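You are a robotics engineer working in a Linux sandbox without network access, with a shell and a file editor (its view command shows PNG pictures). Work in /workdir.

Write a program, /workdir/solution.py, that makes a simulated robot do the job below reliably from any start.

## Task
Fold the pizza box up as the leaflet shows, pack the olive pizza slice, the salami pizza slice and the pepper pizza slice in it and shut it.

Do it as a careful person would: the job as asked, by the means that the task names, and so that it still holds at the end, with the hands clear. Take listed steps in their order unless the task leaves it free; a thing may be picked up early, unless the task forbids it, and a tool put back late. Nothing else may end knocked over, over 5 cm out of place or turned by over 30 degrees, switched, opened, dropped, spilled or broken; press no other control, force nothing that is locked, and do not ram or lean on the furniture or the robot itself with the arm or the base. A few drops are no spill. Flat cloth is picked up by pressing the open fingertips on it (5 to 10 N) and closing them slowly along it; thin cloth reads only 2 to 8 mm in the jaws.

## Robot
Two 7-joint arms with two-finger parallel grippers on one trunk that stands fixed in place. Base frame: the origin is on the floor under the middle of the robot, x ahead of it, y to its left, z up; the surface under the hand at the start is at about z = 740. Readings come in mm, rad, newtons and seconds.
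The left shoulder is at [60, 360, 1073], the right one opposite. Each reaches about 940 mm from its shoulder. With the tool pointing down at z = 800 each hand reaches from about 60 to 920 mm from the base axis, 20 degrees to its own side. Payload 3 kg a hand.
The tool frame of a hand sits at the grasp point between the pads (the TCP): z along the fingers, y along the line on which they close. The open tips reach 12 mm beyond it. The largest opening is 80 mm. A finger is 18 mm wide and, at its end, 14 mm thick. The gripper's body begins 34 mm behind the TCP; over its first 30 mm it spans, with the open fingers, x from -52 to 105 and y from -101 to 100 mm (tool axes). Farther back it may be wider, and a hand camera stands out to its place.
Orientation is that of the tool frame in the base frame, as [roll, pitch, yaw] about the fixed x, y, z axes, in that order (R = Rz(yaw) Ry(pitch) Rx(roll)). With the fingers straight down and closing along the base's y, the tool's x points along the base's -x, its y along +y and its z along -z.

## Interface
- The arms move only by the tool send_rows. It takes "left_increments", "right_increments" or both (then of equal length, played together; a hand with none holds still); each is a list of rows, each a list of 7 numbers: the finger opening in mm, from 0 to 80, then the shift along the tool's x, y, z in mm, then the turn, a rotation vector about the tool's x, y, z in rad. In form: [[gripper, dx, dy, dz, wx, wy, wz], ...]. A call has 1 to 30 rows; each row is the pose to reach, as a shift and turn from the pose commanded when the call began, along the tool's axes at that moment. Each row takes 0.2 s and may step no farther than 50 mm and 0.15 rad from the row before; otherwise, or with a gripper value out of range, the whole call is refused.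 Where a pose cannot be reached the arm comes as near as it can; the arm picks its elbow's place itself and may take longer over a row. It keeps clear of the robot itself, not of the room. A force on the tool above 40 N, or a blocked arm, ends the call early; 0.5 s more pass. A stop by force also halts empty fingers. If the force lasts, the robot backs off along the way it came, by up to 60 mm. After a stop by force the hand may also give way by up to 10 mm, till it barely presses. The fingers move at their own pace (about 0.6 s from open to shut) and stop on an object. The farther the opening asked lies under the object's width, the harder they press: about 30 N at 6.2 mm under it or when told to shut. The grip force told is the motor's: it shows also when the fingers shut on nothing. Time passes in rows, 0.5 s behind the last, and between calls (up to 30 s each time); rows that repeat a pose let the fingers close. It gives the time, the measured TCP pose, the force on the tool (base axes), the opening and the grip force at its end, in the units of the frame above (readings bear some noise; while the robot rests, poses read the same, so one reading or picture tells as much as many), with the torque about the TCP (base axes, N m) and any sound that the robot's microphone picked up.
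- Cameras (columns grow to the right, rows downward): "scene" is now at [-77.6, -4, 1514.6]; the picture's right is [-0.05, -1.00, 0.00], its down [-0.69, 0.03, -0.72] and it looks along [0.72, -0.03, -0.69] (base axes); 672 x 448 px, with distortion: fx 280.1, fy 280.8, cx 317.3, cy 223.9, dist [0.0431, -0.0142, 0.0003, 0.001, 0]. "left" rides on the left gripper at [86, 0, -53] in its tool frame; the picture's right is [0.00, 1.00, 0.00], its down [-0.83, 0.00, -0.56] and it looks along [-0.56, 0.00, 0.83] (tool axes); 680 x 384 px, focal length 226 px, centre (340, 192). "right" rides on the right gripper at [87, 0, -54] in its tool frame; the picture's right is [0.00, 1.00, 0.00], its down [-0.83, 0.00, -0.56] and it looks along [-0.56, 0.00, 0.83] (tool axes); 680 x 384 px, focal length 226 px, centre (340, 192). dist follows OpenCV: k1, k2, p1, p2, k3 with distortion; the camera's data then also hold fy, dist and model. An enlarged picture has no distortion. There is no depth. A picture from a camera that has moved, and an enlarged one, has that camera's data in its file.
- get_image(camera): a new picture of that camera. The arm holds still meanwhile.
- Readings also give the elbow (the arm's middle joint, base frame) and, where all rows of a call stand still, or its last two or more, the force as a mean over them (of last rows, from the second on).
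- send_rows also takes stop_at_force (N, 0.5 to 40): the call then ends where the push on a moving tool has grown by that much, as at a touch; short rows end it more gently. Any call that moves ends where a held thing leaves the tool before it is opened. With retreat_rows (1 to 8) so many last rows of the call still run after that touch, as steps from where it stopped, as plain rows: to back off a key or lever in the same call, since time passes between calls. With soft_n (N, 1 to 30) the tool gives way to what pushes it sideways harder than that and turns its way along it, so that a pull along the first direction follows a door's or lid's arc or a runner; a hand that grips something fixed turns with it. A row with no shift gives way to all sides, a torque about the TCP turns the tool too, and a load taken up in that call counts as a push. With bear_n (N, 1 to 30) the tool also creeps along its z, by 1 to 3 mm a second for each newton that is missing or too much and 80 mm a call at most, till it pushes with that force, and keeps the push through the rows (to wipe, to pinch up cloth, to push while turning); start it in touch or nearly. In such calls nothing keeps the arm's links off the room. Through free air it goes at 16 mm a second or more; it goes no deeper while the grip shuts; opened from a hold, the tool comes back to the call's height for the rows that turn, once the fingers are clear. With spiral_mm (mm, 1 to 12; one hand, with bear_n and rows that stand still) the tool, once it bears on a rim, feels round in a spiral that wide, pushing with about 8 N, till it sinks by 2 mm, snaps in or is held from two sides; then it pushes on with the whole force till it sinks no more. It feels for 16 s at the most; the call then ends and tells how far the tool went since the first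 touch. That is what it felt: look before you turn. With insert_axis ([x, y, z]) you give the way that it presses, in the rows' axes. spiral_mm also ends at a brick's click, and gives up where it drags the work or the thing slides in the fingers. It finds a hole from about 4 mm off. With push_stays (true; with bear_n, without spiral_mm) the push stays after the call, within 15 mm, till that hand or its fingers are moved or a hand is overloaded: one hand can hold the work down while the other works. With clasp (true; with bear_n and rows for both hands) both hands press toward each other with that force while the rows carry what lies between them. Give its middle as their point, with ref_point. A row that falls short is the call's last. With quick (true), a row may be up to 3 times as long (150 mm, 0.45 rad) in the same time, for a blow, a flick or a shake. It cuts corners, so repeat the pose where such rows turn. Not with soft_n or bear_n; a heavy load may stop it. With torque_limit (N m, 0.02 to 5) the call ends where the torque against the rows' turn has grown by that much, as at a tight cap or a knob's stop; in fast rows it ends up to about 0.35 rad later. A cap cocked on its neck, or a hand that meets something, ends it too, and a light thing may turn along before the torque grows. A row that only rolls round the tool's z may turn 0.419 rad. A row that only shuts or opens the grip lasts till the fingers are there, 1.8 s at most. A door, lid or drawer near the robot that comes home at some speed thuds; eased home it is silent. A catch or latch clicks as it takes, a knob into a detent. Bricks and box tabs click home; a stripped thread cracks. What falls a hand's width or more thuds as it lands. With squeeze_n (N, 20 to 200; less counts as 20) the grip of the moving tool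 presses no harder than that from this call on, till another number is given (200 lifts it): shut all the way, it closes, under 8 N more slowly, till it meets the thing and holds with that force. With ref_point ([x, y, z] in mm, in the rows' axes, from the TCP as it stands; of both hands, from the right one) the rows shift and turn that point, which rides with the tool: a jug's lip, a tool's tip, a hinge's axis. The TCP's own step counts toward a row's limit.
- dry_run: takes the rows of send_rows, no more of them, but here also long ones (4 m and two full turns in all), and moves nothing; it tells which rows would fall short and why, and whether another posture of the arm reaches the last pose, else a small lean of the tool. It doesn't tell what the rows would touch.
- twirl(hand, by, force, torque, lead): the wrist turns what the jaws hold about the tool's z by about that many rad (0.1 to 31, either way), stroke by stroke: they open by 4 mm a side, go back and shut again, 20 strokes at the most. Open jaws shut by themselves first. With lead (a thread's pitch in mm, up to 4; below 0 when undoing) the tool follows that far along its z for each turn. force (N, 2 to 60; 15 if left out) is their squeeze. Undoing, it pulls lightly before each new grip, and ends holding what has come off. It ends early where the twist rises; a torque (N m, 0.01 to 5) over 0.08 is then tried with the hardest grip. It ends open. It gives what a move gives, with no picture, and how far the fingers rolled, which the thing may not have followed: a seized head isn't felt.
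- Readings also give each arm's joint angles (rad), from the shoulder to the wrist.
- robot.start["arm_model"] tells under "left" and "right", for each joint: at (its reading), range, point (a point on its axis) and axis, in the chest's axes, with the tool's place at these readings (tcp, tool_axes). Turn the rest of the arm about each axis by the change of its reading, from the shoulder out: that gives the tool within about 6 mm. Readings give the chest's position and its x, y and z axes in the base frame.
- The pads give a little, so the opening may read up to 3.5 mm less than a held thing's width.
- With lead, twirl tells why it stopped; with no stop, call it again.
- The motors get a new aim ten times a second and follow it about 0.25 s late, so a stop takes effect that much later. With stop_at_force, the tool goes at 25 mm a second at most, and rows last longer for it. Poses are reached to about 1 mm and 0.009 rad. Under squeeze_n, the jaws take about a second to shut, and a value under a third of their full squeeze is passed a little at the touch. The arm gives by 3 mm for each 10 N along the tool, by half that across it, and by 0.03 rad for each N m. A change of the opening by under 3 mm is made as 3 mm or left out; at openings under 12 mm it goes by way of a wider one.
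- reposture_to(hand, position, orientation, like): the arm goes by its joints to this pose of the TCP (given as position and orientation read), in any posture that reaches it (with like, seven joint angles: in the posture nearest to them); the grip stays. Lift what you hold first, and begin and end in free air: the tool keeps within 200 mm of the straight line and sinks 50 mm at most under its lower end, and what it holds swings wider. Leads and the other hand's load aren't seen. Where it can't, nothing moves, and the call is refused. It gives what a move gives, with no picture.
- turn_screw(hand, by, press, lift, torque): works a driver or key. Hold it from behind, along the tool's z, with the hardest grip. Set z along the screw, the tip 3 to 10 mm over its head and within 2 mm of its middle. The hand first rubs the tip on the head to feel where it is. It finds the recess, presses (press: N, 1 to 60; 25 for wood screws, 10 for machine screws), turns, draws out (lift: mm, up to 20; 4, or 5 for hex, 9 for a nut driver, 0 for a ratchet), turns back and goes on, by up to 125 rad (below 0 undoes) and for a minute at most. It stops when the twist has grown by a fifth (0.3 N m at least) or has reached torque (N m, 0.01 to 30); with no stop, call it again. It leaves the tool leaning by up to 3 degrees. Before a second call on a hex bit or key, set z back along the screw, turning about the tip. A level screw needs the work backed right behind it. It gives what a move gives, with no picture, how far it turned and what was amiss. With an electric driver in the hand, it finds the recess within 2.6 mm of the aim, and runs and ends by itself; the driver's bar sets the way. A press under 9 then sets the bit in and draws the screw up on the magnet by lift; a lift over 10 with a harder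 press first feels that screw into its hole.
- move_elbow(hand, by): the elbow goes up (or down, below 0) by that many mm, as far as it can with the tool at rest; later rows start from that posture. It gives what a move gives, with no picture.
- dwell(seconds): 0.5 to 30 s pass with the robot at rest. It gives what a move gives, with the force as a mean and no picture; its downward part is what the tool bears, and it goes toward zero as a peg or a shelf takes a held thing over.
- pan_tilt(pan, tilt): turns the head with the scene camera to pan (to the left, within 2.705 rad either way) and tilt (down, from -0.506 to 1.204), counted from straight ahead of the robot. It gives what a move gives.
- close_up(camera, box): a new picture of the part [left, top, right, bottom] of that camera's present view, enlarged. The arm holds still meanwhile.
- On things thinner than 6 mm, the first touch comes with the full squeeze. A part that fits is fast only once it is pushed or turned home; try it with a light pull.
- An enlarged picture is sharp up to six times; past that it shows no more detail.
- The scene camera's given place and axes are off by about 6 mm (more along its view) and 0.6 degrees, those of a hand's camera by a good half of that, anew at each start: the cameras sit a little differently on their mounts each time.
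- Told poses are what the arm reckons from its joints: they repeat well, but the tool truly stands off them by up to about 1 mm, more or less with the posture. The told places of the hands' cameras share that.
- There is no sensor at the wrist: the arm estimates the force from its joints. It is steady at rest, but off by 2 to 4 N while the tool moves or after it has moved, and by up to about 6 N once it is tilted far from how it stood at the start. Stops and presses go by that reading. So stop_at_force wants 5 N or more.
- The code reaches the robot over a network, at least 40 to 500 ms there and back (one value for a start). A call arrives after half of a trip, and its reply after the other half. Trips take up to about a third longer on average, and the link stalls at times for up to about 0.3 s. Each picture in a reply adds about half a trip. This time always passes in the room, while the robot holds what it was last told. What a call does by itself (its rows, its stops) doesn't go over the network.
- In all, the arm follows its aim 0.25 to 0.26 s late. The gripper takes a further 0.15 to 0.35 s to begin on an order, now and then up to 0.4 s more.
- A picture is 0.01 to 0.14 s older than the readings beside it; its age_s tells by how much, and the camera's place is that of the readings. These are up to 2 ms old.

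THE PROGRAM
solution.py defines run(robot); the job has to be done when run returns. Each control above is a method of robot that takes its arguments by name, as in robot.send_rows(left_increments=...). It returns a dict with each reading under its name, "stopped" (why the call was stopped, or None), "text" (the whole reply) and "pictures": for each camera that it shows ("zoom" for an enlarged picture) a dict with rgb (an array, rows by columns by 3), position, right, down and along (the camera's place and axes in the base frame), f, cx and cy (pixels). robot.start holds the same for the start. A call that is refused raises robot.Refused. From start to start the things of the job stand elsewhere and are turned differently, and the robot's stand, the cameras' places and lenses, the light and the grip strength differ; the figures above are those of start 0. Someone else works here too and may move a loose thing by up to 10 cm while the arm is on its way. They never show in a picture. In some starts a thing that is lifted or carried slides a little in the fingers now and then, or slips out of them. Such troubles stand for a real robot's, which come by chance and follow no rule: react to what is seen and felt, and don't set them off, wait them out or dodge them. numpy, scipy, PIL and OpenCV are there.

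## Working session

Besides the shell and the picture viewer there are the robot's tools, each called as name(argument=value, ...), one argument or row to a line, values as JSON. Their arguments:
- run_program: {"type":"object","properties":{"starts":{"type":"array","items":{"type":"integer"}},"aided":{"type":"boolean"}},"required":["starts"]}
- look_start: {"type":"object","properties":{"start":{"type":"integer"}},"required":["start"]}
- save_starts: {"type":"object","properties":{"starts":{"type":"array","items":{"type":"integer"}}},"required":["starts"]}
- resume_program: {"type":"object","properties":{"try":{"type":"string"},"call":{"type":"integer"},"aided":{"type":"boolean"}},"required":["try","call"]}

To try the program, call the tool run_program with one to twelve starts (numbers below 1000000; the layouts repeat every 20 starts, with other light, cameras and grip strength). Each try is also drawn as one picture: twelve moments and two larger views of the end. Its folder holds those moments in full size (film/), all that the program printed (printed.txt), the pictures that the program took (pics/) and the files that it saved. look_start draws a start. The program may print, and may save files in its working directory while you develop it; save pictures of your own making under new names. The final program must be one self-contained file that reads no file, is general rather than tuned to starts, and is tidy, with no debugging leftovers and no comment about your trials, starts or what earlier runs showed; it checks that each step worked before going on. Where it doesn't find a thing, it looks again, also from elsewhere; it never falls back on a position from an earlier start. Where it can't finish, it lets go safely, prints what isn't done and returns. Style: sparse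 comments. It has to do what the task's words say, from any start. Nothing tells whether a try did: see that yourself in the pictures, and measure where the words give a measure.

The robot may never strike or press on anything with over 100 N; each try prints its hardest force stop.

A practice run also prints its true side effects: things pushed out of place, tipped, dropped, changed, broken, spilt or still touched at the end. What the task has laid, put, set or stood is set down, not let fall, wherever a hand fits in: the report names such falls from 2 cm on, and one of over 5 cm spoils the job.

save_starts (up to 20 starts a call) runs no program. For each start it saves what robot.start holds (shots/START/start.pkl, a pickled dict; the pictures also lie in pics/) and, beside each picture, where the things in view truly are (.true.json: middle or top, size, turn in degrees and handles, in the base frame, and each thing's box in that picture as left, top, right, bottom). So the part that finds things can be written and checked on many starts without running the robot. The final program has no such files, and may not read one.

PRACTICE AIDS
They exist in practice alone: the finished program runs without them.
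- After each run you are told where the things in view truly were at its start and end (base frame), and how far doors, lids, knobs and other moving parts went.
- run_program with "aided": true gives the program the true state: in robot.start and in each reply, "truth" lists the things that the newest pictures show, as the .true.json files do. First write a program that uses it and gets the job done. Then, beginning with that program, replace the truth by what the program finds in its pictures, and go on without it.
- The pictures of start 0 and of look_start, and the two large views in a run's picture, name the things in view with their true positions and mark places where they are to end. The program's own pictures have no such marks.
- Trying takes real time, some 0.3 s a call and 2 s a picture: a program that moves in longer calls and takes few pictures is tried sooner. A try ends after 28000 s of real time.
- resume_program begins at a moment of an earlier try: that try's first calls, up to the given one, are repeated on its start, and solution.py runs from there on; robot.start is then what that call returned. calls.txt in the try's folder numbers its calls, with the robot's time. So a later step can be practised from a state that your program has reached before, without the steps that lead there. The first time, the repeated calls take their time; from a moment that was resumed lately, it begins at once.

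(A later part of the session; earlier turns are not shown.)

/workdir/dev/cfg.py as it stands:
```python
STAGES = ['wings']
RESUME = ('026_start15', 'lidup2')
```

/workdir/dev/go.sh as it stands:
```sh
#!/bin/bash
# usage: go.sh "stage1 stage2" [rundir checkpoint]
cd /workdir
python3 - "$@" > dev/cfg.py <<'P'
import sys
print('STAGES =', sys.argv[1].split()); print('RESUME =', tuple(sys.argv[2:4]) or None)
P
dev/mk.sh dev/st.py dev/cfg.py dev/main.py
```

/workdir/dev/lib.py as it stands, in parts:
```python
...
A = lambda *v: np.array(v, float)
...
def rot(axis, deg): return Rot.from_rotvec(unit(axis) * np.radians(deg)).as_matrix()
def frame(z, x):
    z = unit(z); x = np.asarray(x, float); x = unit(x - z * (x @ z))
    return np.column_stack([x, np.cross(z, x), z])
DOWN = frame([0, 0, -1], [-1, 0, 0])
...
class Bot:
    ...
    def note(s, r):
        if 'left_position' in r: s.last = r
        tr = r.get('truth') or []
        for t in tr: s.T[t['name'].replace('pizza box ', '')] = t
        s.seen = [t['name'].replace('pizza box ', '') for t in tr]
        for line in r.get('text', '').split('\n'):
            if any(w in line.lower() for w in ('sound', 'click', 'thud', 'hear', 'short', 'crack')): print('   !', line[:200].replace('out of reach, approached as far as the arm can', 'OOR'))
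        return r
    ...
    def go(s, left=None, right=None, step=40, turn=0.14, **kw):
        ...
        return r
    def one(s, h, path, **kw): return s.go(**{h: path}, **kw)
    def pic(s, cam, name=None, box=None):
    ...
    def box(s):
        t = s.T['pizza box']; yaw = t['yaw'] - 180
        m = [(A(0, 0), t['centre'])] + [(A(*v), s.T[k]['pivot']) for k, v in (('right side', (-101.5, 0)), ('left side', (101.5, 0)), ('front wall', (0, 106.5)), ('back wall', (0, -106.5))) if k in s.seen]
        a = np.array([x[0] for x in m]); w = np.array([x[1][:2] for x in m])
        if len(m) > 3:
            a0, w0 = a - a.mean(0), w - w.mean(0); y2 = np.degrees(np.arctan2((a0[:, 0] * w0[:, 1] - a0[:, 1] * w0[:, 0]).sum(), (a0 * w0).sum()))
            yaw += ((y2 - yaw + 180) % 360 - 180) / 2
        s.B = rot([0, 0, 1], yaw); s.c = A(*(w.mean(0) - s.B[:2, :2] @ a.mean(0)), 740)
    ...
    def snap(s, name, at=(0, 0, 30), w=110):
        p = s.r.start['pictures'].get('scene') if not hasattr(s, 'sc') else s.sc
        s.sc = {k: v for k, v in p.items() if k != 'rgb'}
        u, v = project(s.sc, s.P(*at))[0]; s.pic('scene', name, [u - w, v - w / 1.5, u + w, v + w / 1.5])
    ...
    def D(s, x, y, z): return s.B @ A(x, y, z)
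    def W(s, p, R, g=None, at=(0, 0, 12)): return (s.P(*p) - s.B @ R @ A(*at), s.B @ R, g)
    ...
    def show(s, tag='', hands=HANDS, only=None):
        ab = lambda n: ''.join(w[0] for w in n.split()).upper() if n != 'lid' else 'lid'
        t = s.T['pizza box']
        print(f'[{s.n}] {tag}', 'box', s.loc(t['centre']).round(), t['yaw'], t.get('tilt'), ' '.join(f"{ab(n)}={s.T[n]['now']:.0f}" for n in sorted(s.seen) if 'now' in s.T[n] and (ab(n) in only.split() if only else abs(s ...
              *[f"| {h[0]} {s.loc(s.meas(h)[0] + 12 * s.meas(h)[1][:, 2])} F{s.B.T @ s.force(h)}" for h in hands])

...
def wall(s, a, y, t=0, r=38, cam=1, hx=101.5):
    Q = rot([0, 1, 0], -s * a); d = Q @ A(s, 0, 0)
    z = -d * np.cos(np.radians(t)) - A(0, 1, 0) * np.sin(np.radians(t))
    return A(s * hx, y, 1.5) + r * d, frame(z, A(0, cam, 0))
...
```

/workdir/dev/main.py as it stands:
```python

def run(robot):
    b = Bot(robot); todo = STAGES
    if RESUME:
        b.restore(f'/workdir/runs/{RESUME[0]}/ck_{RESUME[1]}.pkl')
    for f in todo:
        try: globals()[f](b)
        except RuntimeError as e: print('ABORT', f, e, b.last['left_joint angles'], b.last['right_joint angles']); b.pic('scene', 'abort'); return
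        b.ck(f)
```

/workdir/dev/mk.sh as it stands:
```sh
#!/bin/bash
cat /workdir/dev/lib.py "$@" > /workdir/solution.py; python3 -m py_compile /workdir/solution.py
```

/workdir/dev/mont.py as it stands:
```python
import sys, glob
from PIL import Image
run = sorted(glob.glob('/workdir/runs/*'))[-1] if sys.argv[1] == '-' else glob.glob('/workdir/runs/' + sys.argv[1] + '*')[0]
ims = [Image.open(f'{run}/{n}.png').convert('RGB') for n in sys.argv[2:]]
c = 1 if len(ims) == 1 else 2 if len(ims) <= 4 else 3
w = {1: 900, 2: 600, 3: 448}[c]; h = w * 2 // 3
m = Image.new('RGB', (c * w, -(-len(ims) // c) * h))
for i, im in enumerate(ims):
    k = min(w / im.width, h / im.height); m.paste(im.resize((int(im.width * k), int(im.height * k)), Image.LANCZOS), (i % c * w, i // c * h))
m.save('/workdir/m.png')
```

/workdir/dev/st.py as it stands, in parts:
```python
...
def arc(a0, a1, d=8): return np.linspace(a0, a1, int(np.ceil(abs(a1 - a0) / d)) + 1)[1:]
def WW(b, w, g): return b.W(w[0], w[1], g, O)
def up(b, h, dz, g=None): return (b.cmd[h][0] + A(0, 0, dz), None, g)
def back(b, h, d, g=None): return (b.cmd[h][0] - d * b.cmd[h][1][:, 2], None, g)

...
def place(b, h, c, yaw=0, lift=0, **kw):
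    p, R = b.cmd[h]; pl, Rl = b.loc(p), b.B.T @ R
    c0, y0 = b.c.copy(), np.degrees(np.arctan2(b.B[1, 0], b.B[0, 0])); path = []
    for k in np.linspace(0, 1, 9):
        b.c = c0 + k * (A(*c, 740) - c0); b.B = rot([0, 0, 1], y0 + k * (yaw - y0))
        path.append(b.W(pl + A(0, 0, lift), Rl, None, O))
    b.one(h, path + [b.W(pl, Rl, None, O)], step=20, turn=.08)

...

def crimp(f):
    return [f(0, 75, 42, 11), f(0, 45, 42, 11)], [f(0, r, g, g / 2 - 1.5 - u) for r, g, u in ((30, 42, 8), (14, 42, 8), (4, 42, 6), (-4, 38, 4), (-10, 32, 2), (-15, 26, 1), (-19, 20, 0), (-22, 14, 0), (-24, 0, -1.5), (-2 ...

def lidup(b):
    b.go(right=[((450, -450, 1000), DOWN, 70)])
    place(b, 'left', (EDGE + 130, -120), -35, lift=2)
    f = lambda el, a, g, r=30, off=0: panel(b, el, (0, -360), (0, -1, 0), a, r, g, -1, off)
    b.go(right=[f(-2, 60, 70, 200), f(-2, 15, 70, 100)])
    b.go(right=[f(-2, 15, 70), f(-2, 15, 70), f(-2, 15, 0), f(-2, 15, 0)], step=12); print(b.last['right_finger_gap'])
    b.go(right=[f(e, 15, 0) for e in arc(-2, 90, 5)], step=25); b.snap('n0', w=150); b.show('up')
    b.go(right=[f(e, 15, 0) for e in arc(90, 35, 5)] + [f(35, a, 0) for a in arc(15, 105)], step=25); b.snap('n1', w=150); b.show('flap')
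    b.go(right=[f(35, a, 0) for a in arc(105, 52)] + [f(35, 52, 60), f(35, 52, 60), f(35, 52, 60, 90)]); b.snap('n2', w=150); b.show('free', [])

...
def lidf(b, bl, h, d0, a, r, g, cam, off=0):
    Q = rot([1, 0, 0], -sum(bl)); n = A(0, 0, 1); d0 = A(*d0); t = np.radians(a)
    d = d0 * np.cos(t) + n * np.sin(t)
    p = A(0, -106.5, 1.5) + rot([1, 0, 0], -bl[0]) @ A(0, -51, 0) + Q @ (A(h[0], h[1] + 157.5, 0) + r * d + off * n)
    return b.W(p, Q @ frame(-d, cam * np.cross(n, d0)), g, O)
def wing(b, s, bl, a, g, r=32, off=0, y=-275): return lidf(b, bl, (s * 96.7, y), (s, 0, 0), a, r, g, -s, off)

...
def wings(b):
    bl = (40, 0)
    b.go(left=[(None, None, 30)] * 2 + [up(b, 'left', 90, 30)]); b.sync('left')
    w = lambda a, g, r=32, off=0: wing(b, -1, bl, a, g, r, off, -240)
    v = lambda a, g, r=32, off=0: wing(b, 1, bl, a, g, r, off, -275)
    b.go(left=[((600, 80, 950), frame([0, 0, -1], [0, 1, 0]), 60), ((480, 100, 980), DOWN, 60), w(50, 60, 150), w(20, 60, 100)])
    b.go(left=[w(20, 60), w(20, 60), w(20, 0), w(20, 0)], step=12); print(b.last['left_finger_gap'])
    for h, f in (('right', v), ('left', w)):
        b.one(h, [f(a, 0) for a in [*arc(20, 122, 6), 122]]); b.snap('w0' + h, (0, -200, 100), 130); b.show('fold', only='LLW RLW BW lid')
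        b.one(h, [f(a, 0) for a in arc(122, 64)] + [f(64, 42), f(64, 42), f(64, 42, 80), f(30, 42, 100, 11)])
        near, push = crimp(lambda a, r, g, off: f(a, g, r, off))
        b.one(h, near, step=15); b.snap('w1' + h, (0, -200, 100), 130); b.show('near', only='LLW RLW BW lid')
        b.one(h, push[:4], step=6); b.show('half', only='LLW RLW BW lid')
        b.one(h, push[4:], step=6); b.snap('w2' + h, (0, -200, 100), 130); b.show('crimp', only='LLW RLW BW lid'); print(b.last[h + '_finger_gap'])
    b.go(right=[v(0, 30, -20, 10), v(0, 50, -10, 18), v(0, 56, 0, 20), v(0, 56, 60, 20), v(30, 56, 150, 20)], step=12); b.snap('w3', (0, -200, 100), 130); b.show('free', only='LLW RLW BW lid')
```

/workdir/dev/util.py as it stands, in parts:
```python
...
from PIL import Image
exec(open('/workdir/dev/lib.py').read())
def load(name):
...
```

resume_program(
  try="026_start15",
  call=118,
  aided=true,
)

```text
start 15: the program ran to its end; ended at 327 s after 22 calls; force stops 0; side effects: pizza box right dust is still touched; picture: runs/028_start15/film.png
truly, at the start (base frame, mm): pizza box middle [637.0, -25.0, 741.0], turned 180.0 degrees; olive pizza slice middle [870.0, 259.0, 753.0], turned 64.0 degrees; pizza box inside top [637.0, -26.0, 743.0], turned 180.0 degrees; salami pizza slice middle [792.0, 292.0, 753.0], turned 67.0 degrees; pepper pizza slice middle [715.0, 324.0, 753.0], turned 70.0 degrees; pizza box right back ear middle [509.0, -156.0, 741.0], turned to 0.0 degrees (shut 90.0, open 0.0); pizza box back wall middle [636.0, -157.0, 741.0], turned to -0.0 degrees (shut 90.0, open 0.0); pizza box right lid wing middle [519.0, -287.0, 741.0], turned to 0.0 degrees (shut 90.0, open 0.0); pizza box right side middle [509.0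, -24.0, 741.0], turned to -0.0 degrees (shut 90.0, open 0.0); pizza box lid middle [636.0, -284.0, 741.0], turned to 0.0 degrees (shut 90.0, open 0.0); pizza box left back ear middle [763.0, -157.0, 741.0], turned to 0.0 degrees (shut 90.0, open 0.0); pizza box left lid wing middle [753.0, -288.0, 741.0], turned to 0.0 degrees (shut 90.0, open 0.0); pizza box inner wall middle [637.0, 165.0, 741.0], turned to 0.0 degrees (shut 90.0, open 0.0); pizza box lid flap middle [636.0, -406.0, 741.0], turned to 0.0 degrees (shut 90.0, open 0.0); pizza box left side middle [764.0, -25.0, 741.0], turned to 0.0 degrees (shut 90.0, open 0.0); pizza box right front ear middle [510.0, 108.0, 741.0], turned to -0.0 degrees (shut 90.0, open 0.0)
truly, at the end (base frame, mm): pizza box middle [658.0, -195.0, 741.0], turned 90.0 degrees; olive pizza slice middle [870.0, 259.0, 753.0], turned 64.0 degrees; pizza box inside top [656.0, -195.0, 743.0], turned 90.0 degrees; salami pizza slice middle [792.0, 292.0, 753.0], turned 67.0 degrees; pepper pizza slice middle [715.0, 324.0, 753.0], turned 70.0 degrees; pizza box right lid wing middle [435.0, -91.0, 848.0], turned to 64.0 degrees (shut 90.0, open 0.0); pizza box left lid wing middle [436.0, -303.0, 848.0], turned to 63.4 degrees (shut 90.0, open 0.0); pizza box lid middle [428.0, -197.0, 831.0], turned to 0.0 degrees (shut 90.0, open 0.0); pizza box right back ear middle [553.0, -123.0, 767.0], turned to 87.1 degrees (shut 90.0, open 0.0); pizza box back wall middle [530.0, -196.0, 757.0], turned to 36.1 degrees (shut 90.0, open 0.0); pizza box lid flap middle [329.0, -197.0, 904.0], turned to -0.0 degrees (shut 90.0, open 0.0); pizza box left back ear middle [554.0, -268.0, 766.0], turned to 87.9 degrees (shut 90.0, open 0.0);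 pizza box right side middle [657.0, -94.0, 767.0], turned to 89.7 degrees (shut 90.0, open 0.0); pizza box left side middle [658.0, -296.0, 767.0], turned to 91.4 degrees (shut 90.0, open 0.0); pizza box inner wall middle [757.0, -195.0, 769.0], turned to 98.3 degrees (shut 90.0, open 0.0); pizza box wall top middle [761.0, -195.0, 793.0], turned to 80.8 degrees (shut 90.0, open 0.0)
truly, parts that move: pizza box right back ear turns from 90 (shut) to 0 (open) degrees: 0 at the start, 0 to 87.7 on the way, 87.1 at the end; pizza box back wall turns from 90 (shut) to 0 (open) degrees: -0 at the start, -0 to 40.2 on the way, 36.1 at the end; pizza box right lid wing turns from 90 (shut) to 0 (open) degrees: 0 at the start, 0 to 120.2 on the way, 64 at the end; pizza box right side turns from 90 (shut) to 0 (open) degrees: -0 at the start, -0 to 90.7 on the way, 89.7 at the end; pizza box lid turns from 90 (shut) to 0 (open) degrees: 0 at the start, -0.7 to 13.1 on the way, 0 at the end; pizza box left back ear turns from 90 (shut) to 0 (open) degrees: 0 at the start, 0 to 88 on the way, 87.9 at the end; pizza box left lid wing turns from 90 (shut) to 0 (open) degrees: 0 at the start, 0 to 121 on the way, 63.4 at the end; pizza box inner wall turns from 90 (shut) to 0 (open) degrees: 0 at the start, 0 to 98.3 on the way, 98.3 at the end
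2.9
[113] fold box [-0. -1.  2.] 90.0 0 BW=40 LLW=121 lid=-0 RLW=19 | l [-117.1 -205.3   92.9] F[ 0.5 -1.5  0.8] | r [  85.8 -224.1  123.6] F[-1.   1.2 -1.5]
[116] near box [ 4. -2.  3.] 88.0 1 BW=38 LLW=63 lid=2 RLW=17 | l [-117.1 -205.5   93.1] F[ 1.3 -1.6  2.7] | r [ 128.8 -229.   119.1] F[1.7 0.1 2.7]
[117] half box [ 2. -2.  3.] 89.0 1 BW=38 LLW=63 lid=2 RLW=18 | l [-117.2 -205.3   93.1] F[ 1.5 -1.3  2.2] | r [  80.3 -227.2  120.4] F[ 0.2 -1.   2.4]
[119] crimp box [-1.  2.  6.] 87.0 2 BW=30 LLW=67 lid=10 RLW=16 | l [-124.  -202.6   92.4] F[-10.6  -0.1   2.8] | r [  66.6 -233.7  110.1] F[15.7 -2.4  4.6]
28.3
[121] fold box [0. 2. 5.] 87.0 2 BW=29 LLW=67 lid=10 RLW=120 | l [ -93.4 -196.8   99.4] F[-14.9  -1.1   4.7] | r [  65.9 -234.3  109.6] F[14.8 -2.5  3.9]
[124] near box [ 8. 10. 20.] 81.0 11 BW=31 LLW=77 lid=8 RLW=63 | l [-131.6 -201.5   96.5] F[-2.  -1.3  1.5] | r [  60.4 -235.4  110.9] F[ 1.2 -0.8  5.4]
[125] half box [26. 15. 22.] 79.0 12 BW=28 LLW=79 lid=12 RLW=74 | l [ -93.9 -193.4   97.6] F[-25.9   5.    4.3] | r [  70.5 -234.   108. ] F[23.6 -6.   2.8]
[127] crimp box [38.  5.  9.] 84.0 4 BW=26 LLW=103 lid=13 RLW=83 | l [ -75.7 -201.4   87.6] F[-28.2   9.    5.8] | r [  71.2 -235.2  107.9] F[27.6 -9.2  2.7]
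0.0
[129] free box [45.  5.  2.] 90.0 0 BW=36 LLW=63 lid=0 RLW=64 | l [ -62.4 -209.2   87.9] F[-0.  -0.7  1.9] | r [ 215.7 -179.5  179.3] F[-0.3 -2.1  0.8]
== checkpoint wings t=326.0
```

```bash
cd /workdir && python3 dev/mont.py - w1right w2right w1left w2left
```

```text
(no output)
```

View /workdir/m.png

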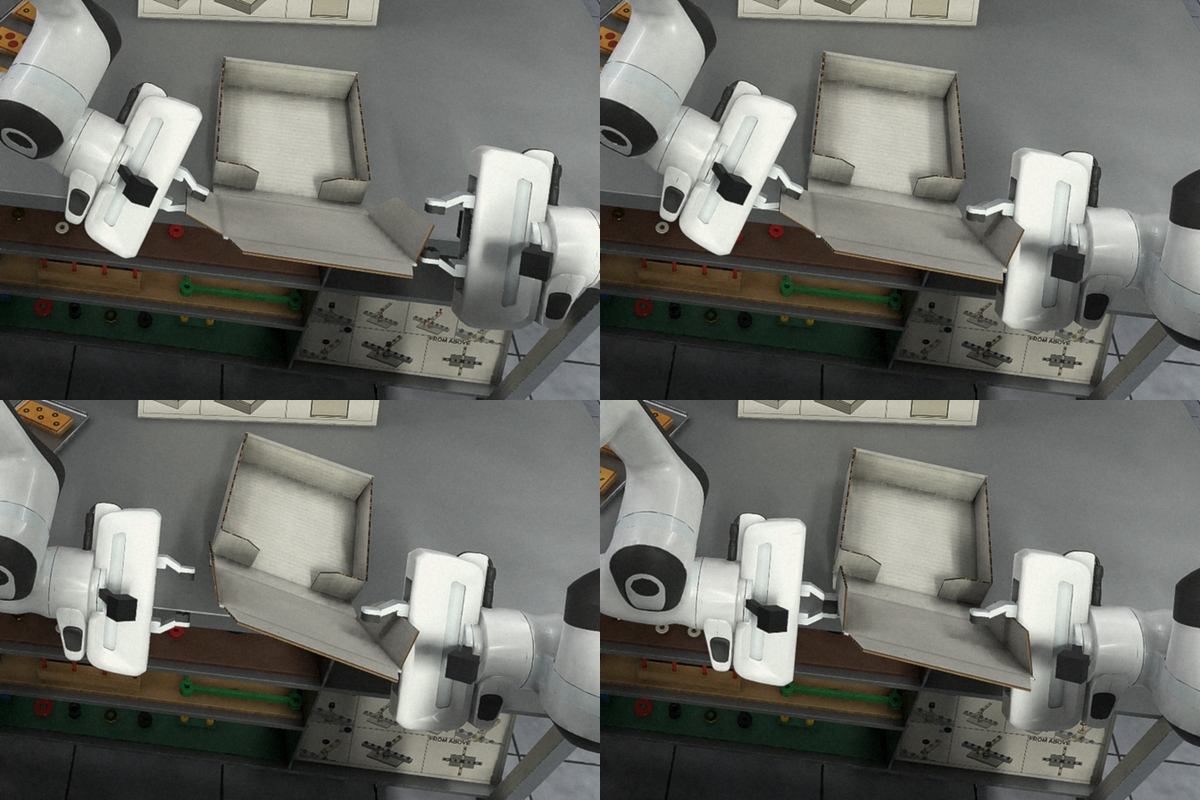

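```bash
cd /workdir
python3 - <<'E'
s=open('dev/st.py').read()
a=s.index('def crimp(f):'); e=s.index('def lidup(b):')
s=s[:a]+'''def crimp(f):
    p = lambda r, g, n: f(0, r, g, n - g / 2)
    return [p(75, 38, 21), p(45, 38, 21)], [p(*w) for w in ((30, 38, 21), (14, 38, 21), (8, 34, 22), (2, 30, 25), (-4, 27, 25), (-8, 24, 23), (-9, 18, 17), (-10, 12, 11), (-10, 0, 2), (-10, 0, 2), (-10, 0, 2))]

'''+s[e:]
s=s.replace("wing(b, -1, bl, a, g, r, off, -240)","wing(b, -1, bl, a, g, r, off, -265)")
s=s.replace("b.go(right=[v(0, 30, -20, 10), v(0, 50, -10, 18), v(0, 56, 0, 20), v(0, 56, 60, 20), v(30, 56, 150, 20)], step=12)","b.go(right=[v(0, 20, -10, 8), v(0, 30, -6, 12), v(0, 36, 2, 10), v(0, 40, 14, 6), v(0, 40, 60, 6), v(30, 56, 150, 20)], step=10)")
open('dev/st.py','w').write(s)
E
dev/go.sh "wings" 026_start15 lidup2
```

```text
(no output)
```

resume_program(
  try="026_start15",
  call=118,
  aided=true,
)

```text
start 15: the program ran to its end; ended at 327 s after 22 calls; force stops 0; side effects: pizza box lid is still touched; pizza box right dust is still touched; picture: runs/029_start15/film.png
truly, at the start (base frame, mm): pizza box middle [637.0, -25.0, 741.0], turned 180.0 degrees; olive pizza slice middle [870.0, 259.0, 753.0], turned 64.0 degrees; pizza box inside top [637.0, -26.0, 743.0], turned 180.0 degrees; salami pizza slice middle [792.0, 292.0, 753.0], turned 67.0 degrees; pepper pizza slice middle [715.0, 324.0, 753.0], turned 70.0 degrees; pizza box right back ear middle [509.0, -156.0, 741.0], turned to 0.0 degrees (shut 90.0, open 0.0); pizza box back wall middle [636.0, -157.0, 741.0], turned to -0.0 degrees (shut 90.0, open 0.0); pizza box right lid wing middle [519.0, -287.0, 741.0], turned to 0.0 degrees (shut 90.0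, open 0.0); pizza box right side middle [509.0, -24.0, 741.0], turned to -0.0 degrees (shut 90.0, open 0.0); pizza box lid middle [636.0, -284.0, 741.0], turned to 0.0 degrees (shut 90.0, open 0.0); pizza box left back ear middle [763.0, -157.0, 741.0], turned to 0.0 degrees (shut 90.0, open 0.0); pizza box left lid wing middle [753.0, -288.0, 741.0], turned to 0.0 degrees (shut 90.0, open 0.0); pizza box inner wall middle [637.0, 165.0, 741.0], turned to 0.0 degrees (shut 90.0, open 0.0); pizza box lid flap middle [636.0, -406.0, 741.0], turned to 0.0 degrees (shut 90.0, open 0.0); pizza box left side middle [764.0, -25.0, 741.0], turned to 0.0 degrees (shut 90.0, open 0.0); pizza box right front ear middle [510.0, 108.0, 741.0], turned to -0.0 degrees (shut 90.0, open 0.0)
truly, at the end (base frame, mm): pizza box middle [648.0, -154.0, 744.0], turned 88.0 degrees; olive pizza slice middle [870.0, 259.0, 753.0], turned 64.0 degrees; pizza box inside top [646.0, -154.0, 745.0], turned 88.0 degrees; salami pizza slice middle [792.0, 292.0, 753.0], turned 67.0 degrees; pepper pizza slice middle [715.0, 324.0, 753.0], turned 70.0 degrees; pizza box right lid wing middle [426.0, -71.0, 848.0], turned to 172.0 degrees (shut 90.0, open 0.0); pizza box lid middle [424.0, -148.0, 841.0], turned to 0.8 degrees (shut 90.0, open 0.0); pizza box right back ear middle [546.0, -78.0, 771.0], turned to 87.3 degrees (shut 90.0, open 0.0); pizza box lid flap middle [330.0, -147.0, 920.0], turned to -0.0 degrees (shut 90.0, open 0.0); pizza box back wall middle [522.0, -150.0, 760.0], turned to 39.2 degrees (shut 90.0, open 0.0); pizza box left lid wing middle [431.0, -241.0, 857.0], turned to 103.5 degrees (shut 90.0, open 0.0); pizza box left back ear middle [541.0, -223.0, 767.0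], turned to 87.9 degrees (shut 90.0, open 0.0); pizza box right side middle [652.0, -53.0, 772.0], turned to 89.7 degrees (shut 90.0, open 0.0); pizza box left side middle [644.0, -256.0, 767.0], turned to 91.4 degrees (shut 90.0, open 0.0); pizza box right front ear middle [754.0, -86.0, 771.0], turned to 89.6 degrees (shut 90.0, open 0.0); pizza box wall top middle [751.0, -159.0, 795.0], turned to 80.8 degrees (shut 90.0, open 0.0)
truly, parts that move: pizza box right back ear turns from 90 (shut) to 0 (open) degrees: 0 at the start, 0 to 87.7 on the way, 87.3 at the end; pizza box back wall turns from 90 (shut) to 0 (open) degrees: -0 at the start, -0 to 40.2 on the way, 39.2 at the end; pizza box right lid wing turns from 90 (shut) to 0 (open) degrees: 0 at the start, 0 to 172 on the way, 172 at the end; pizza box right side turns from 90 (shut) to 0 (open) degrees: -0 at the start, -0 to 90.7 on the way, 89.7 at the end; pizza box lid turns from 90 (shut) to 0 (open) degrees: 0 at the start, -0.7 to 2 on the way, 0.8 at the end; pizza box left back ear turns from 90 (shut) to 0 (open) degrees: 0 at the start, 0 to 88 on the way, 87.9 at the end; pizza box left lid wing turns from 90 (shut) to 0 (open) degrees: 0 at the start, 0 to 172 on the way, 103.5 at the end; pizza box inner wall turns from 90 (shut) to 0 (open) degrees: 0 at the start, 0 to 98.3 on the way, 98.3 at the end
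2.9
[113] fold box [-1.  0.  2.] 90.0 0 BW=40 LLW=121 lid=-0 RLW=19 | l [-117.4 -223.5  109. ] F[ 0.2 -1.2  0.2] | r [  85.5 -223.8  123.4] F[ 0.   1.7 -2.3]
[116] near box [ 5. -3.  3.] 88.0 1 BW=38 LLW=63 lid=2 RLW=17 | l [-116.8 -224.1  109.5] F[ 0.2 -2.   1.4] | r [ 128.6 -234.2  111.8] F[ 1.  -0.3  2.8]
[117] half box [ 2. -2.  3.] 89.0 1 BW=38 LLW=105 lid=2 RLW=18 | l [-119.1 -223.4  109.2] F[-4.7 -2.4  1.3] | r [  88.3 -228.   116.4] F[ 5.4 -1.1  1.6]
[119] crimp box [-3.  0.  3.] 89.0 1 BW=39 LLW=172 lid=1 RLW=20 | l [-121.8 -222.5  109. ] F[-9.3 -2.7  1.7] | r [  77.8 -232.4  109.7] F[11.2  0.2  3. ]
4.2
[121] fold box [-5. -2.  3.] 90.0 1 BW=40 LLW=172 lid=1 RLW=123 | l [ -91.2 -217.5  116.8] F[-12.7  -3.4   4.3] | r [  77.5 -232.3  109.6] F[10.7  0.6  2.6]
[124] near box [-11.  -3.   4.] 91.0 2 BW=38 LLW=172 lid=1 RLW=65 | l [-131.2 -227.4  105.5] F[-1.8 -0.9  1.2] | r [  73.2 -233.6  111. ] F[0.9 0.5 2.4]
[125] half box [-8. -1.  4.] 90.0 1 BW=38 LLW=172 lid=1 RLW=122 | l [ -90.1 -221.4  110.6] F[-6.9 -0.7 -0.6] | r [  76.1 -232.8  111. ] F[6.5 0.1 2.4]
[127] crimp box [-4. -1.  3.] 90.0 1 BW=39 LLW=172 lid=0 RLW=172 | l [ -80.  -225.3  104.9] F[-8.8  0.3  2.8] | r [  77.  -232.9  110.6] F[ 9.4 -0.9  2.4]
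5.1
[129] free box [ 4. -5.  4.] 88.0 1 BW=39 LLW=104 lid=1 RLW=172 | l [ -76.  -227.   105.6] F[ 0.7 -1.3  1.5] | r [ 215.  -179.1  178.5] F[-0.1 -0.9  0.8]
== checkpoint wings t=327.0
```

```bash
cd /workdir
python3 - <<'E'
s=open('dev/st.py').read()
s=s.replace("a, r, g, -s, off)","a, r, g, -1, off)")
s=s.replace("wing(b, -1, bl, a, g, r, off, -265)","wing(b, -1, bl, a, g, r, off, -280)")
s=s.replace("b.go(left=[((600, 80, 950), frame([0, 0, -1], [0, 1, 0]), 60), ((480, 100, 980), DOWN, 60), w(50, 60, 150), w(20, 60, 100)])","b.go(left=[w(60, 60, 170), w(20, 60, 100)])")
s+='''
def flap(b):
    bl = (40, 0)
    b.go(right=[((450, -480, 1050), DOWN, 60)])
    place(b, 'left', (700, -100), -40, lift=0); b.snap('p0', (0, -120, 60), 130); b.show('placed', only='BW lid')
    def f(a, g, r=30, off=0, x=55): return lidf(b, bl, (x, -360), (0, -1, 0), a, r, g, -1, off)
    b.go(right=[f(30, 60, 150), f(20, 60, 80)])
    b.go(right=[f(20, 60), f(20, 60), f(20, 0), f(20, 0)], step=12); print(b.last['right_finger_gap'])
    b.go(right=[f(a, 0) for a in [*arc(20, 115, 6), 115]]); b.snap('p1', (0, -200, 100), 130); b.show('fold', only='LF BW lid')
    b.go(right=[f(a, 0) for a in arc(115, 60)] + [f(60, 42), f(60, 42), f(60, 42, 80), f(30, 42, 100, 11, 0)])
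    near, push = crimp(lambda a, r, g, off: f(a, g, r, off, -40))
    b.go(right=near, step=15); b.snap('p2', (0, -200, 100), 130); b.show('near', only='LF BW lid')
    b.go(right=push, step=6); b.snap('p3', (0, -200, 100), 130); b.show('crimp', only='LF BW lid'); print(b.last['right_finger_gap'])
    out = ((20, -10, 8), (30, -6, 12), (36, 2, 10), (40, 14, 6), (40, 60, 6))
    b.go(right=[f(0, *w, -40) for w in out] + [f(20, 40, 130, 6, 0)], step=10)
    b.go(left=[wing(b, -1, bl, 0, *w, -280) for w in out] + [wing(b, -1, bl, 60, 40, 150, 6, -280)], step=10); b.snap('p4', (0, -120, 60), 130); b.show('free', [])

def shut(b):
    b.box()
    w = lambda g, r=40: WW(b, wall(-1, 90, 75, r=r), g)
    b.go(left=[w(30, 170), w(30, 80)]); b.go(left=[w(30), w(30), w(0), w(0)], step=15)
    def q(be, la, s, p):
        z = A(0, np.cos(np.radians(p)), -np.sin(np.radians(p))); R = frame(z, np.cross([1, 0, 0], z))
        e = A(0, -106.5, 1.5) + rot([1, 0, 0], -be) @ A(0, -51, 0) + rot([1, 0, 0], -be - la) @ A(0, -s, -1.5)
        return b.W(e, R, 0, (9 * np.clip((180 - be - la - p - 60) / 30, -1, 1) if be + la > 80 else 9, 0, 12))
    p = q(14, 0, 180, 15)
    b.go(right=[(p[0] + b.D(0, -70, 100), p[1], 0), (p[0] + b.D(0, -60, 10), p[1], 0)]); b.go(right=[p], step=15)
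    def leg(*k):
        k = np.array(k, float); return [q(*(k[i] + t * (k[i + 1] - k[i]))) for i in range(len(k) - 1) for t in np.linspace(0, 1, 5)[1:]]
    b.go(right=leg((14, 0, 180, 15), (45, 2, 175, 20), (75, 15, 170, 25), (88, 25, 168, 35)), step=20); b.snap('q0', (0, -60, 80), 130); b.show('up', only='BW lid')
    b.go(left=[w(30), w(30), w(30, 70), b.W((-150, 230, 160), b.B.T @ b.cmd['left'][1], 30)])
    b.go(right=leg((88, 25, 168, 35), (90, 60, 168, 60), (90, 75, 168, 70)), step=15); b.snap('q1', (0, 0, 60), 90); b.show('75', ['right'])
    b.go(right=leg((90, 75, 168, 70), (90, 83, 168, 75)), step=6); b.snap('q2', (0, 0, 60), 90); b.show('83', ['right'])
    b.go(right=leg((90, 83, 168, 75), (90, 91, 168, 75)), step=6); b.snap('q3', (0, 0, 60), 90); b.show('91', ['right'])
    b.go(right=[up(b, 'right', 15), back(b, 'right', 200)], step=15); b.snap('q4', (0, 0, 60), 90); b.show('free', [])
'''
open('dev/st.py','w').write(s)
E
dev/go.sh "wings flap shut" 026_start15 lidup2
```

```text
(no output)
```

```bash
cd /workdir && python3 - <<'E'
s=open('dev/st.py').read()
s=s.replace("(9 * np.clip((180 - be - la - p - 60) / 30, -1, 1) if be + la > 80 else 9, 0, 12)","(9 * np.clip((90 - be - la + p) / 15, -1, 1), 0, 12)")
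open('dev/st.py','w').write(s)
E
dev/go.sh "wings flap shut" 026_start15 lidup2
```

```text
(no output)
```

resume_program(
  try="026_start15",
  call=118,
  aided=true,
)

```text
start 15: the program ran to its end; ended at 312 s after 18 calls; force stops 0; side effects: pizza box lid is still touched; pizza box right dust is still touched; pizza box left dust is still touched; picture: runs/030_start15/film.png
truly, at the start (base frame, mm): pizza box middle [637.0, -25.0, 741.0], turned 180.0 degrees; olive pizza slice middle [870.0, 259.0, 753.0], turned 64.0 degrees; pizza box inside top [637.0, -26.0, 743.0], turned 180.0 degrees; salami pizza slice middle [792.0, 292.0, 753.0], turned 67.0 degrees; pepper pizza slice middle [715.0, 324.0, 753.0], turned 70.0 degrees; pizza box right back ear middle [509.0, -156.0, 741.0], turned to 0.0 degrees (shut 90.0, open 0.0); pizza box back wall middle [636.0, -157.0, 741.0], turned to -0.0 degrees (shut 90.0, open 0.0); pizza box right lid wing middle [519.0, -287.0, 741.0], turned to 0.0 degrees (shut 90.0, open 0.0); pizza box right side middle [509.0, -24.0, 741.0], turned to -0.0 degrees (shut 90.0, open 0.0); pizza box lid middle [636.0, -284.0, 741.0], turned to 0.0 degrees (shut 90.0, open 0.0); pizza box left back ear middle [763.0, -157.0, 741.0], turned to 0.0 degrees (shut 90.0, open 0.0); pizza box left lid wing middle [753.0, -288.0, 741.0], turned to 0.0 degrees (shut 90.0, open 0.0); pizza box inner wall middle [637.0, 165.0, 741.0], turned to 0.0 degrees (shut 90.0, open 0.0); pizza box lid flap middle [636.0, -406.0, 741.0], turned to 0.0 degrees (shut 90.0, open 0.0); pizza box left side middle [764.0, -25.0, 741.0], turned to 0.0 degrees (shut 90.0, open 0.0); pizza box right front ear middle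 [510.0, 108.0, 741.0], turned to -0.0 degrees (shut 90.0, open 0.0)
truly, at the end (base frame, mm): pizza box middle [651.0, -140.0, 744.0], turned 91.0 degrees; olive pizza slice middle [870.0, 259.0, 753.0], turned 64.0 degrees; pizza box inside top [649.0, -140.0, 746.0], turned 91.0 degrees; salami pizza slice middle [792.0, 292.0, 753.0], turned 67.0 degrees; pepper pizza slice middle [715.0, 324.0, 753.0], turned 70.0 degrees; pizza box left lid wing middle [427.0, -220.0, 848.0], turned to 165.8 degrees (shut 90.0, open 0.0); pizza box right lid wing middle [433.0, -40.0, 855.0], turned to 75.9 degrees (shut 90.0, open 0.0); pizza box lid middle [425.0, -142.0, 840.0], turned to 1.1 degrees (shut 90.0, open 0.0); pizza box lid flap middle [330.0, -142.0, 917.0], turned to -0.0 degrees (shut 90.0, open 0.0); pizza box left back ear middle [548.0, -214.0, 771.0], turned to 87.9 degrees (shut 90.0, open 0.0); pizza box right back ear middle [545.0, -69.0, 768.0], turned to 87.4 degrees (shut 90.0, open 0.0); pizza box back wall middle [524.0, -143.0, 760.0], turned to 38.1 degrees (shut 90.0, open 0.0); pizza box left side middle [653.0, -240.0, 773.0], turned to 91.5 degrees (shut 90.0, open 0.0); pizza box right side middle [649.0, -38.0, 767.0], turned to 89.9 degrees (shut 90.0, open 0.0); pizza box left front ear middle [756.0, -209.0, 771.0], turned to 89.6 degrees (shut 90.0, open 0.0); pizza box right front ear middle [753.0, -65.0, 768.0], turned to 89.6 degrees (shut 90.0, open 0.0)
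truly, parts that move: pizza box right back ear turns from 90 (shut) to 0 (open) degrees: 0 at the start, 0 to 87.7 on the way, 87.4 at the end; pizza box back wall turns from 90 (shut) to 0 (open) degrees: -0 at the start, -0 to 40.2 on the way, 38.1 at the end; pizza box right lid wing turns from 90 (shut) to 0 (open) degrees: 0 at the start, 0 to 123.5 on the way, 75.9 at the end; pizza box right side turns from 90 (shut) to 0 (open) degrees: -0 at the start, -0 to 90.7 on the way, 89.9 at the end; pizza box lid turns from 90 (shut) to 0 (open) degrees: 0 at the start, -0.7 to 2 on the way, 1.1 at the end; pizza box left back ear turns from 90 (shut) to 0 (open) degrees: 0 at the start, 0 to 88 on the way, 87.9 at the end; pizza box left lid wing turns from 90 (shut) to 0 (open) degrees: 0 at the start, 0 to 166 on the way, 165.8 at the end; pizza box inner wall turns from 90 (shut) to 0 (open) degrees: 0 at the start, 0 to 98.3 on the way, 98.3 at the end
2.9
[112] fold box [0. 0. 3.] 90.0 1 BW=40 LLW=121 lid=-0 RLW=19 | l [-116.7 -235.3  118.8] F[ 1.5 -1.6  0.7] | r [  85.9 -224.   123.6] F[-0.9  1.5 -2.6]
[115] near box [ 4. -2.  3.] 88.0 1 BW=38 LLW=64 lid=2 RLW=17 | l [-116.9 -235.6  118.9] F[ 0.3 -0.5  2. ] | r [ 128.9 -234.6  112.2] F[ 2.7 -0.5  2.8]
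[116] half box [ 1. -1.  3.] 89.0 1 BW=38 LLW=103 lid=2 RLW=18 | l [-119.3 -235.   119. ] F[-4.3 -2.2  2. ] | r [  89.3 -228.1  117.4] F[ 7.6 -0.1  0.6]
[118] crimp box [-3.  0.  2.] 89.0 0 BW=39 LLW=159 lid=1 RLW=19 | l [-121.6 -234.2  118.7] F[-10.9  -2.8   2.5] | r [  79.  -232.9  110.2] F[13.6  0.8  2.9]
7.0
[120] fold box [-5. -1.  2.] 90.0 0 BW=39 LLW=162 lid=1 RLW=124 | l [ -91.2 -228.9  126.1] F[-13.1  -4.1   6.2] | r [  78.8 -232.7  110. ] F[12.   1.1  2.8]
[123] near box [-10.  -3.   4.] 91.0 1 BW=39 LLW=166 lid=1 RLW=65 | l [-131.6 -238.1  115.2] F[-0.3 -0.3  2.3] | r [  74.4 -234.1  111.6] F[ 1.  -0.5  2.8]
   ! left hand OOR: row 4 (row 4: joint 2, 7 at its end (1 is at the shoulder); short by 7.0 mm and 0.017 rad)
ABORT wings reach [-0.956, 1.731, 1.239, 2.468, 0.836, 0.08, -3.641] [1.401, -1.497, -2.122, 2.63, -0.035, 0.689, 0.162]
```

```bash
cd /workdir
python3 - <<'E'
s=open('dev/st.py').read()
s=s.replace("a, r, g, -1, off)\n\ndef lidup2","a, r, g, -s, off)\n\ndef lidup2")
s=s.replace("wing(b, -1, bl, a, g, r, off, -280)","wing(b, -1, bl, a, g, r, off, -265)").replace("*w, -280)","*w, -265)").replace("150, 6, -280)","150, 6, -265)")
s=s.replace("b.go(left=[w(60, 60, 170), w(20, 60, 100)])","b.go(left=[((600, 80, 950), frame([0, 0, -1], [0, 1, 0]), 60), ((480, 100, 980), DOWN, 60), w(50, 60, 150), w(20, 60, 100)])")
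s=s.replace("f(a, g, r, off, -40))","f(a, g, r, off, 10))").replace("f(0, *w, -40)","f(0, *w, 10)")
s=s.replace("    b.go(left=[w(30, 170), w(30, 80)]); b.go(left=[w(30), w(30), w(0), w(0)], step=15)\n    def q","    b.go(left=[((500, 80, 1000), DOWN, 30), ((600, 80, 950), frame([0, 0, -1], [0, 1, 0]), 30), w(30, 150), w(30, 80)]); b.go(left=[w(30), w(30), w(0), w(0)], step=15)\n    def q")
open('dev/st.py','w').write(s)
E
grep -n "def wing(" dev/st.py; dev/go.sh "flap shut" 029_start15 wings; tail -1 runs/029_start15/calls.txt
```

```text
179:def wing(b, s, bl, a, g, r=32, off=0, y=-275): return lidf(b, bl, (s * 96.7, y), (s, 0, 0), a, r, g, -s, off)
140 327.2 s close_up
```

resume_program(
  try="029_start15",
  call=140,
  aided=true,
)

```text
start 15: the program ran to its end; ended at 366 s after 15 calls; force stops 0; side effects: none; picture: runs/031_start15/film.png
truly, at the start (base frame, mm): pizza box middle [637.0, -25.0, 741.0], turned 180.0 degrees; olive pizza slice middle [870.0, 259.0, 753.0], turned 64.0 degrees; pizza box inside top [637.0, -26.0, 743.0], turned 180.0 degrees; salami pizza slice middle [792.0, 292.0, 753.0], turned 67.0 degrees; pepper pizza slice middle [715.0, 324.0, 753.0], turned 70.0 degrees; pizza box right back ear middle [509.0, -156.0, 741.0], turned to 0.0 degrees (shut 90.0, open 0.0); pizza box back wall middle [636.0, -157.0, 741.0], turned to -0.0 degrees (shut 90.0, open 0.0); pizza box right lid wing middle [519.0, -287.0, 741.0], turned to 0.0 degrees (shut 90.0, open 0.0); pizza box right side middle [509.0, -24.0, 741.0], turned to -0.0 degrees (shut 90.0, open 0.0); pizza box lid middle [636.0, -284.0, 741.0], turned to 0.0 degrees (shut 90.0, open 0.0); pizza box left back ear middle [763.0, -157.0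, 741.0], turned to 0.0 degrees (shut 90.0, open 0.0); pizza box left lid wing middle [753.0, -288.0, 741.0], turned to 0.0 degrees (shut 90.0, open 0.0); pizza box inner wall middle [637.0, 165.0, 741.0], turned to 0.0 degrees (shut 90.0, open 0.0); pizza box lid flap middle [636.0, -406.0, 741.0], turned to 0.0 degrees (shut 90.0, open 0.0); pizza box left side middle [764.0, -25.0, 741.0], turned to 0.0 degrees (shut 90.0, open 0.0); pizza box right front ear middle [510.0, 108.0, 741.0], turned to -0.0 degrees (shut 90.0, open 0.0)
truly, at the end (base frame, mm): pizza box middle [690.0, -100.0, 741.0], turned 133.0 degrees; olive pizza slice middle [870.0, 259.0, 753.0], turned 64.0 degrees; pizza box inside top [689.0, -101.0, 743.0], turned 133.0 degrees; salami pizza slice middle [792.0, 292.0, 753.0], turned 67.0 degrees; pepper pizza slice middle [715.0, 324.0, 753.0], turned 70.0 degrees; pizza box right lid wing middle [450.0, -198.0, 822.0], turned to 103.6 degrees (shut 90.0, open 0.0); pizza box lid middle [510.0, -268.0, 802.0], turned to -1.4 degrees (shut 90.0, open 0.0); pizza box right back ear middle [563.0, -118.0, 767.0], turned to 87.2 degrees (shut 90.0, open 0.0); pizza box lid flap middle [447.0, -327.0, 862.0], turned to 86.5 degrees (shut 90.0, open 0.0); pizza box back wall middle [595.0, -189.0, 752.0], turned to 24.4 degrees (shut 90.0, open 0.0); pizza box left lid wing middle [576.0, -333.0, 822.0], turned to 103.5 degrees (shut 90.0, open 0.0); pizza box right side middle [620.0, -25.0, 767.0], turned to 89.4 degrees (shut 90.0, open 0.0); pizza box left back ear middle [663.0, -224.0, 766.0], turned to 87.8 degrees (shut 90.0, open 0.0); pizza box left side middle [759.0, -173.0, 767.0], turned to 91.4 degrees (shut 90.0, open 0.0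); pizza box right front ear middle [716.0, 24.0, 767.0], turned to 89.6 degrees (shut 90.0, open 0.0); pizza box wall top middle [765.0, -29.0, 793.0], turned to 80.8 degrees (shut 90.0, open 0.0)
truly, parts that move: pizza box right back ear turns from 90 (shut) to 0 (open) degrees: 0 at the start, 0 to 87.7 on the way, 87.2 at the end; pizza box back wall turns from 90 (shut) to 0 (open) degrees: -0 at the start, -0 to 40.2 on the way, 24.4 at the end; pizza box right lid wing turns from 90 (shut) to 0 (open) degrees: 0 at the start, 0 to 172 on the way, 103.6 at the end; pizza box right side turns from 90 (shut) to 0 (open) degrees: -0 at the start, -0 to 90.7 on the way, 89.4 at the end; pizza box lid turns from 90 (shut) to 0 (open) degrees: 0 at the start, -1.4 to 4.2 on the way, -1.4 at the end; pizza box left back ear turns from 90 (shut) to 0 (open) degrees: 0 at the start, 0 to 88 on the way, 87.8 at the end; pizza box left lid wing turns from 90 (shut) to 0 (open) degrees: 0 at the start, 0 to 172 on the way, 103.5 at the end; pizza box inner wall turns from 90 (shut) to 0 (open) degrees: 0 at the start, 0 to 98.3 on the way, 98.3 at the end
[132] placed box [ 5. -3.  4.] 138.0 2 BW=38 lid=2 | l [ -75.8 -225.9  105.4] F[-5.1 -2.6 -1.4] | r [  50.9 -452.   298.8] F[-0.6  0.3 -0.7]
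2.9
[136] fold box [-1.  0.  3.] 140.0 1 BW=40 lid=1 LF=114 | l [ -76.2 -224.4  104.4] F[-3.8  1.7  0. ] | r [  55.1 -286.   173.3] F[ 3.9 -3.7  1.6]
[139] near box [ 3. -3.  4.] 138.0 2 BW=38 lid=1 LF=60 | l [ -76.  -226.4  105.7] F[-1.9 -3.4 -0.7] | r [   9.6 -325.1  188. ] F[-1.2 -1.2  3.5]
[141] crimp box [-4.  3.  4.] 140.0 2 BW=36 lid=4 LF=157 | l [ -76.3 -224.2  103.4] F[-2.1  1.7  0. ] | r [  11.1 -284.8  155.3] F[ 1.9 -4.7  9.3]
9.3
   ! left hand OOR: row 13 (row 13: joint 2, 5 at its end (1 is at the shoulder); short by 5.0 mm and 0.035 rad)
ABORT flap reach [-0.485, 1.721, 1.232, 2.206, 2.862, 0.935, -2.318] [1.011, -1.239, -1.272, 2.728, -1.009, 0.878, 1.239]
```

```bash
cd /workdir
python3 - <<'E'
s=open('dev/lib.py').read()
s=s.replace("    def one(s, h, path, **kw)","""    def home(s, h, p=None, R=DOWN, like=None):
        p = A(520, 250 if h == 'left' else -300, 1050) if p is None else np.asarray(p, float)
        s.note(s.r.reposture_to(hand=h, position=list(map(float, p)), orientation=Rot.from_matrix(R).as_euler('xyz').tolist(), like=like or [0, 0, 0, 2.2, 0, 1.0, 0])); s.cmd[h] = (p, R)
    def one(s, h, path, **kw)""")
open('dev/lib.py','w').write(s)
s=open('dev/st.py').read()
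s=s.replace("def shut(b):\n    b.box()","def shut(b):\n    b.home('left'); b.snap('q', (0, -60, 60), 130); b.box()")
s=s.replace("b.go(left=[((500, 80, 1000), DOWN, 30), ((600, 80, 950)","b.go(left=[((600, 80, 950)")
open('dev/st.py','w').write(s)
E
dev/go.sh "shut" 029_start15 wings; tail -3 runs/031_start15/calls.txt
```

```text
153 362.4 s send_rows
154 365.8 s send_rows
155 366.0 s get_image
```

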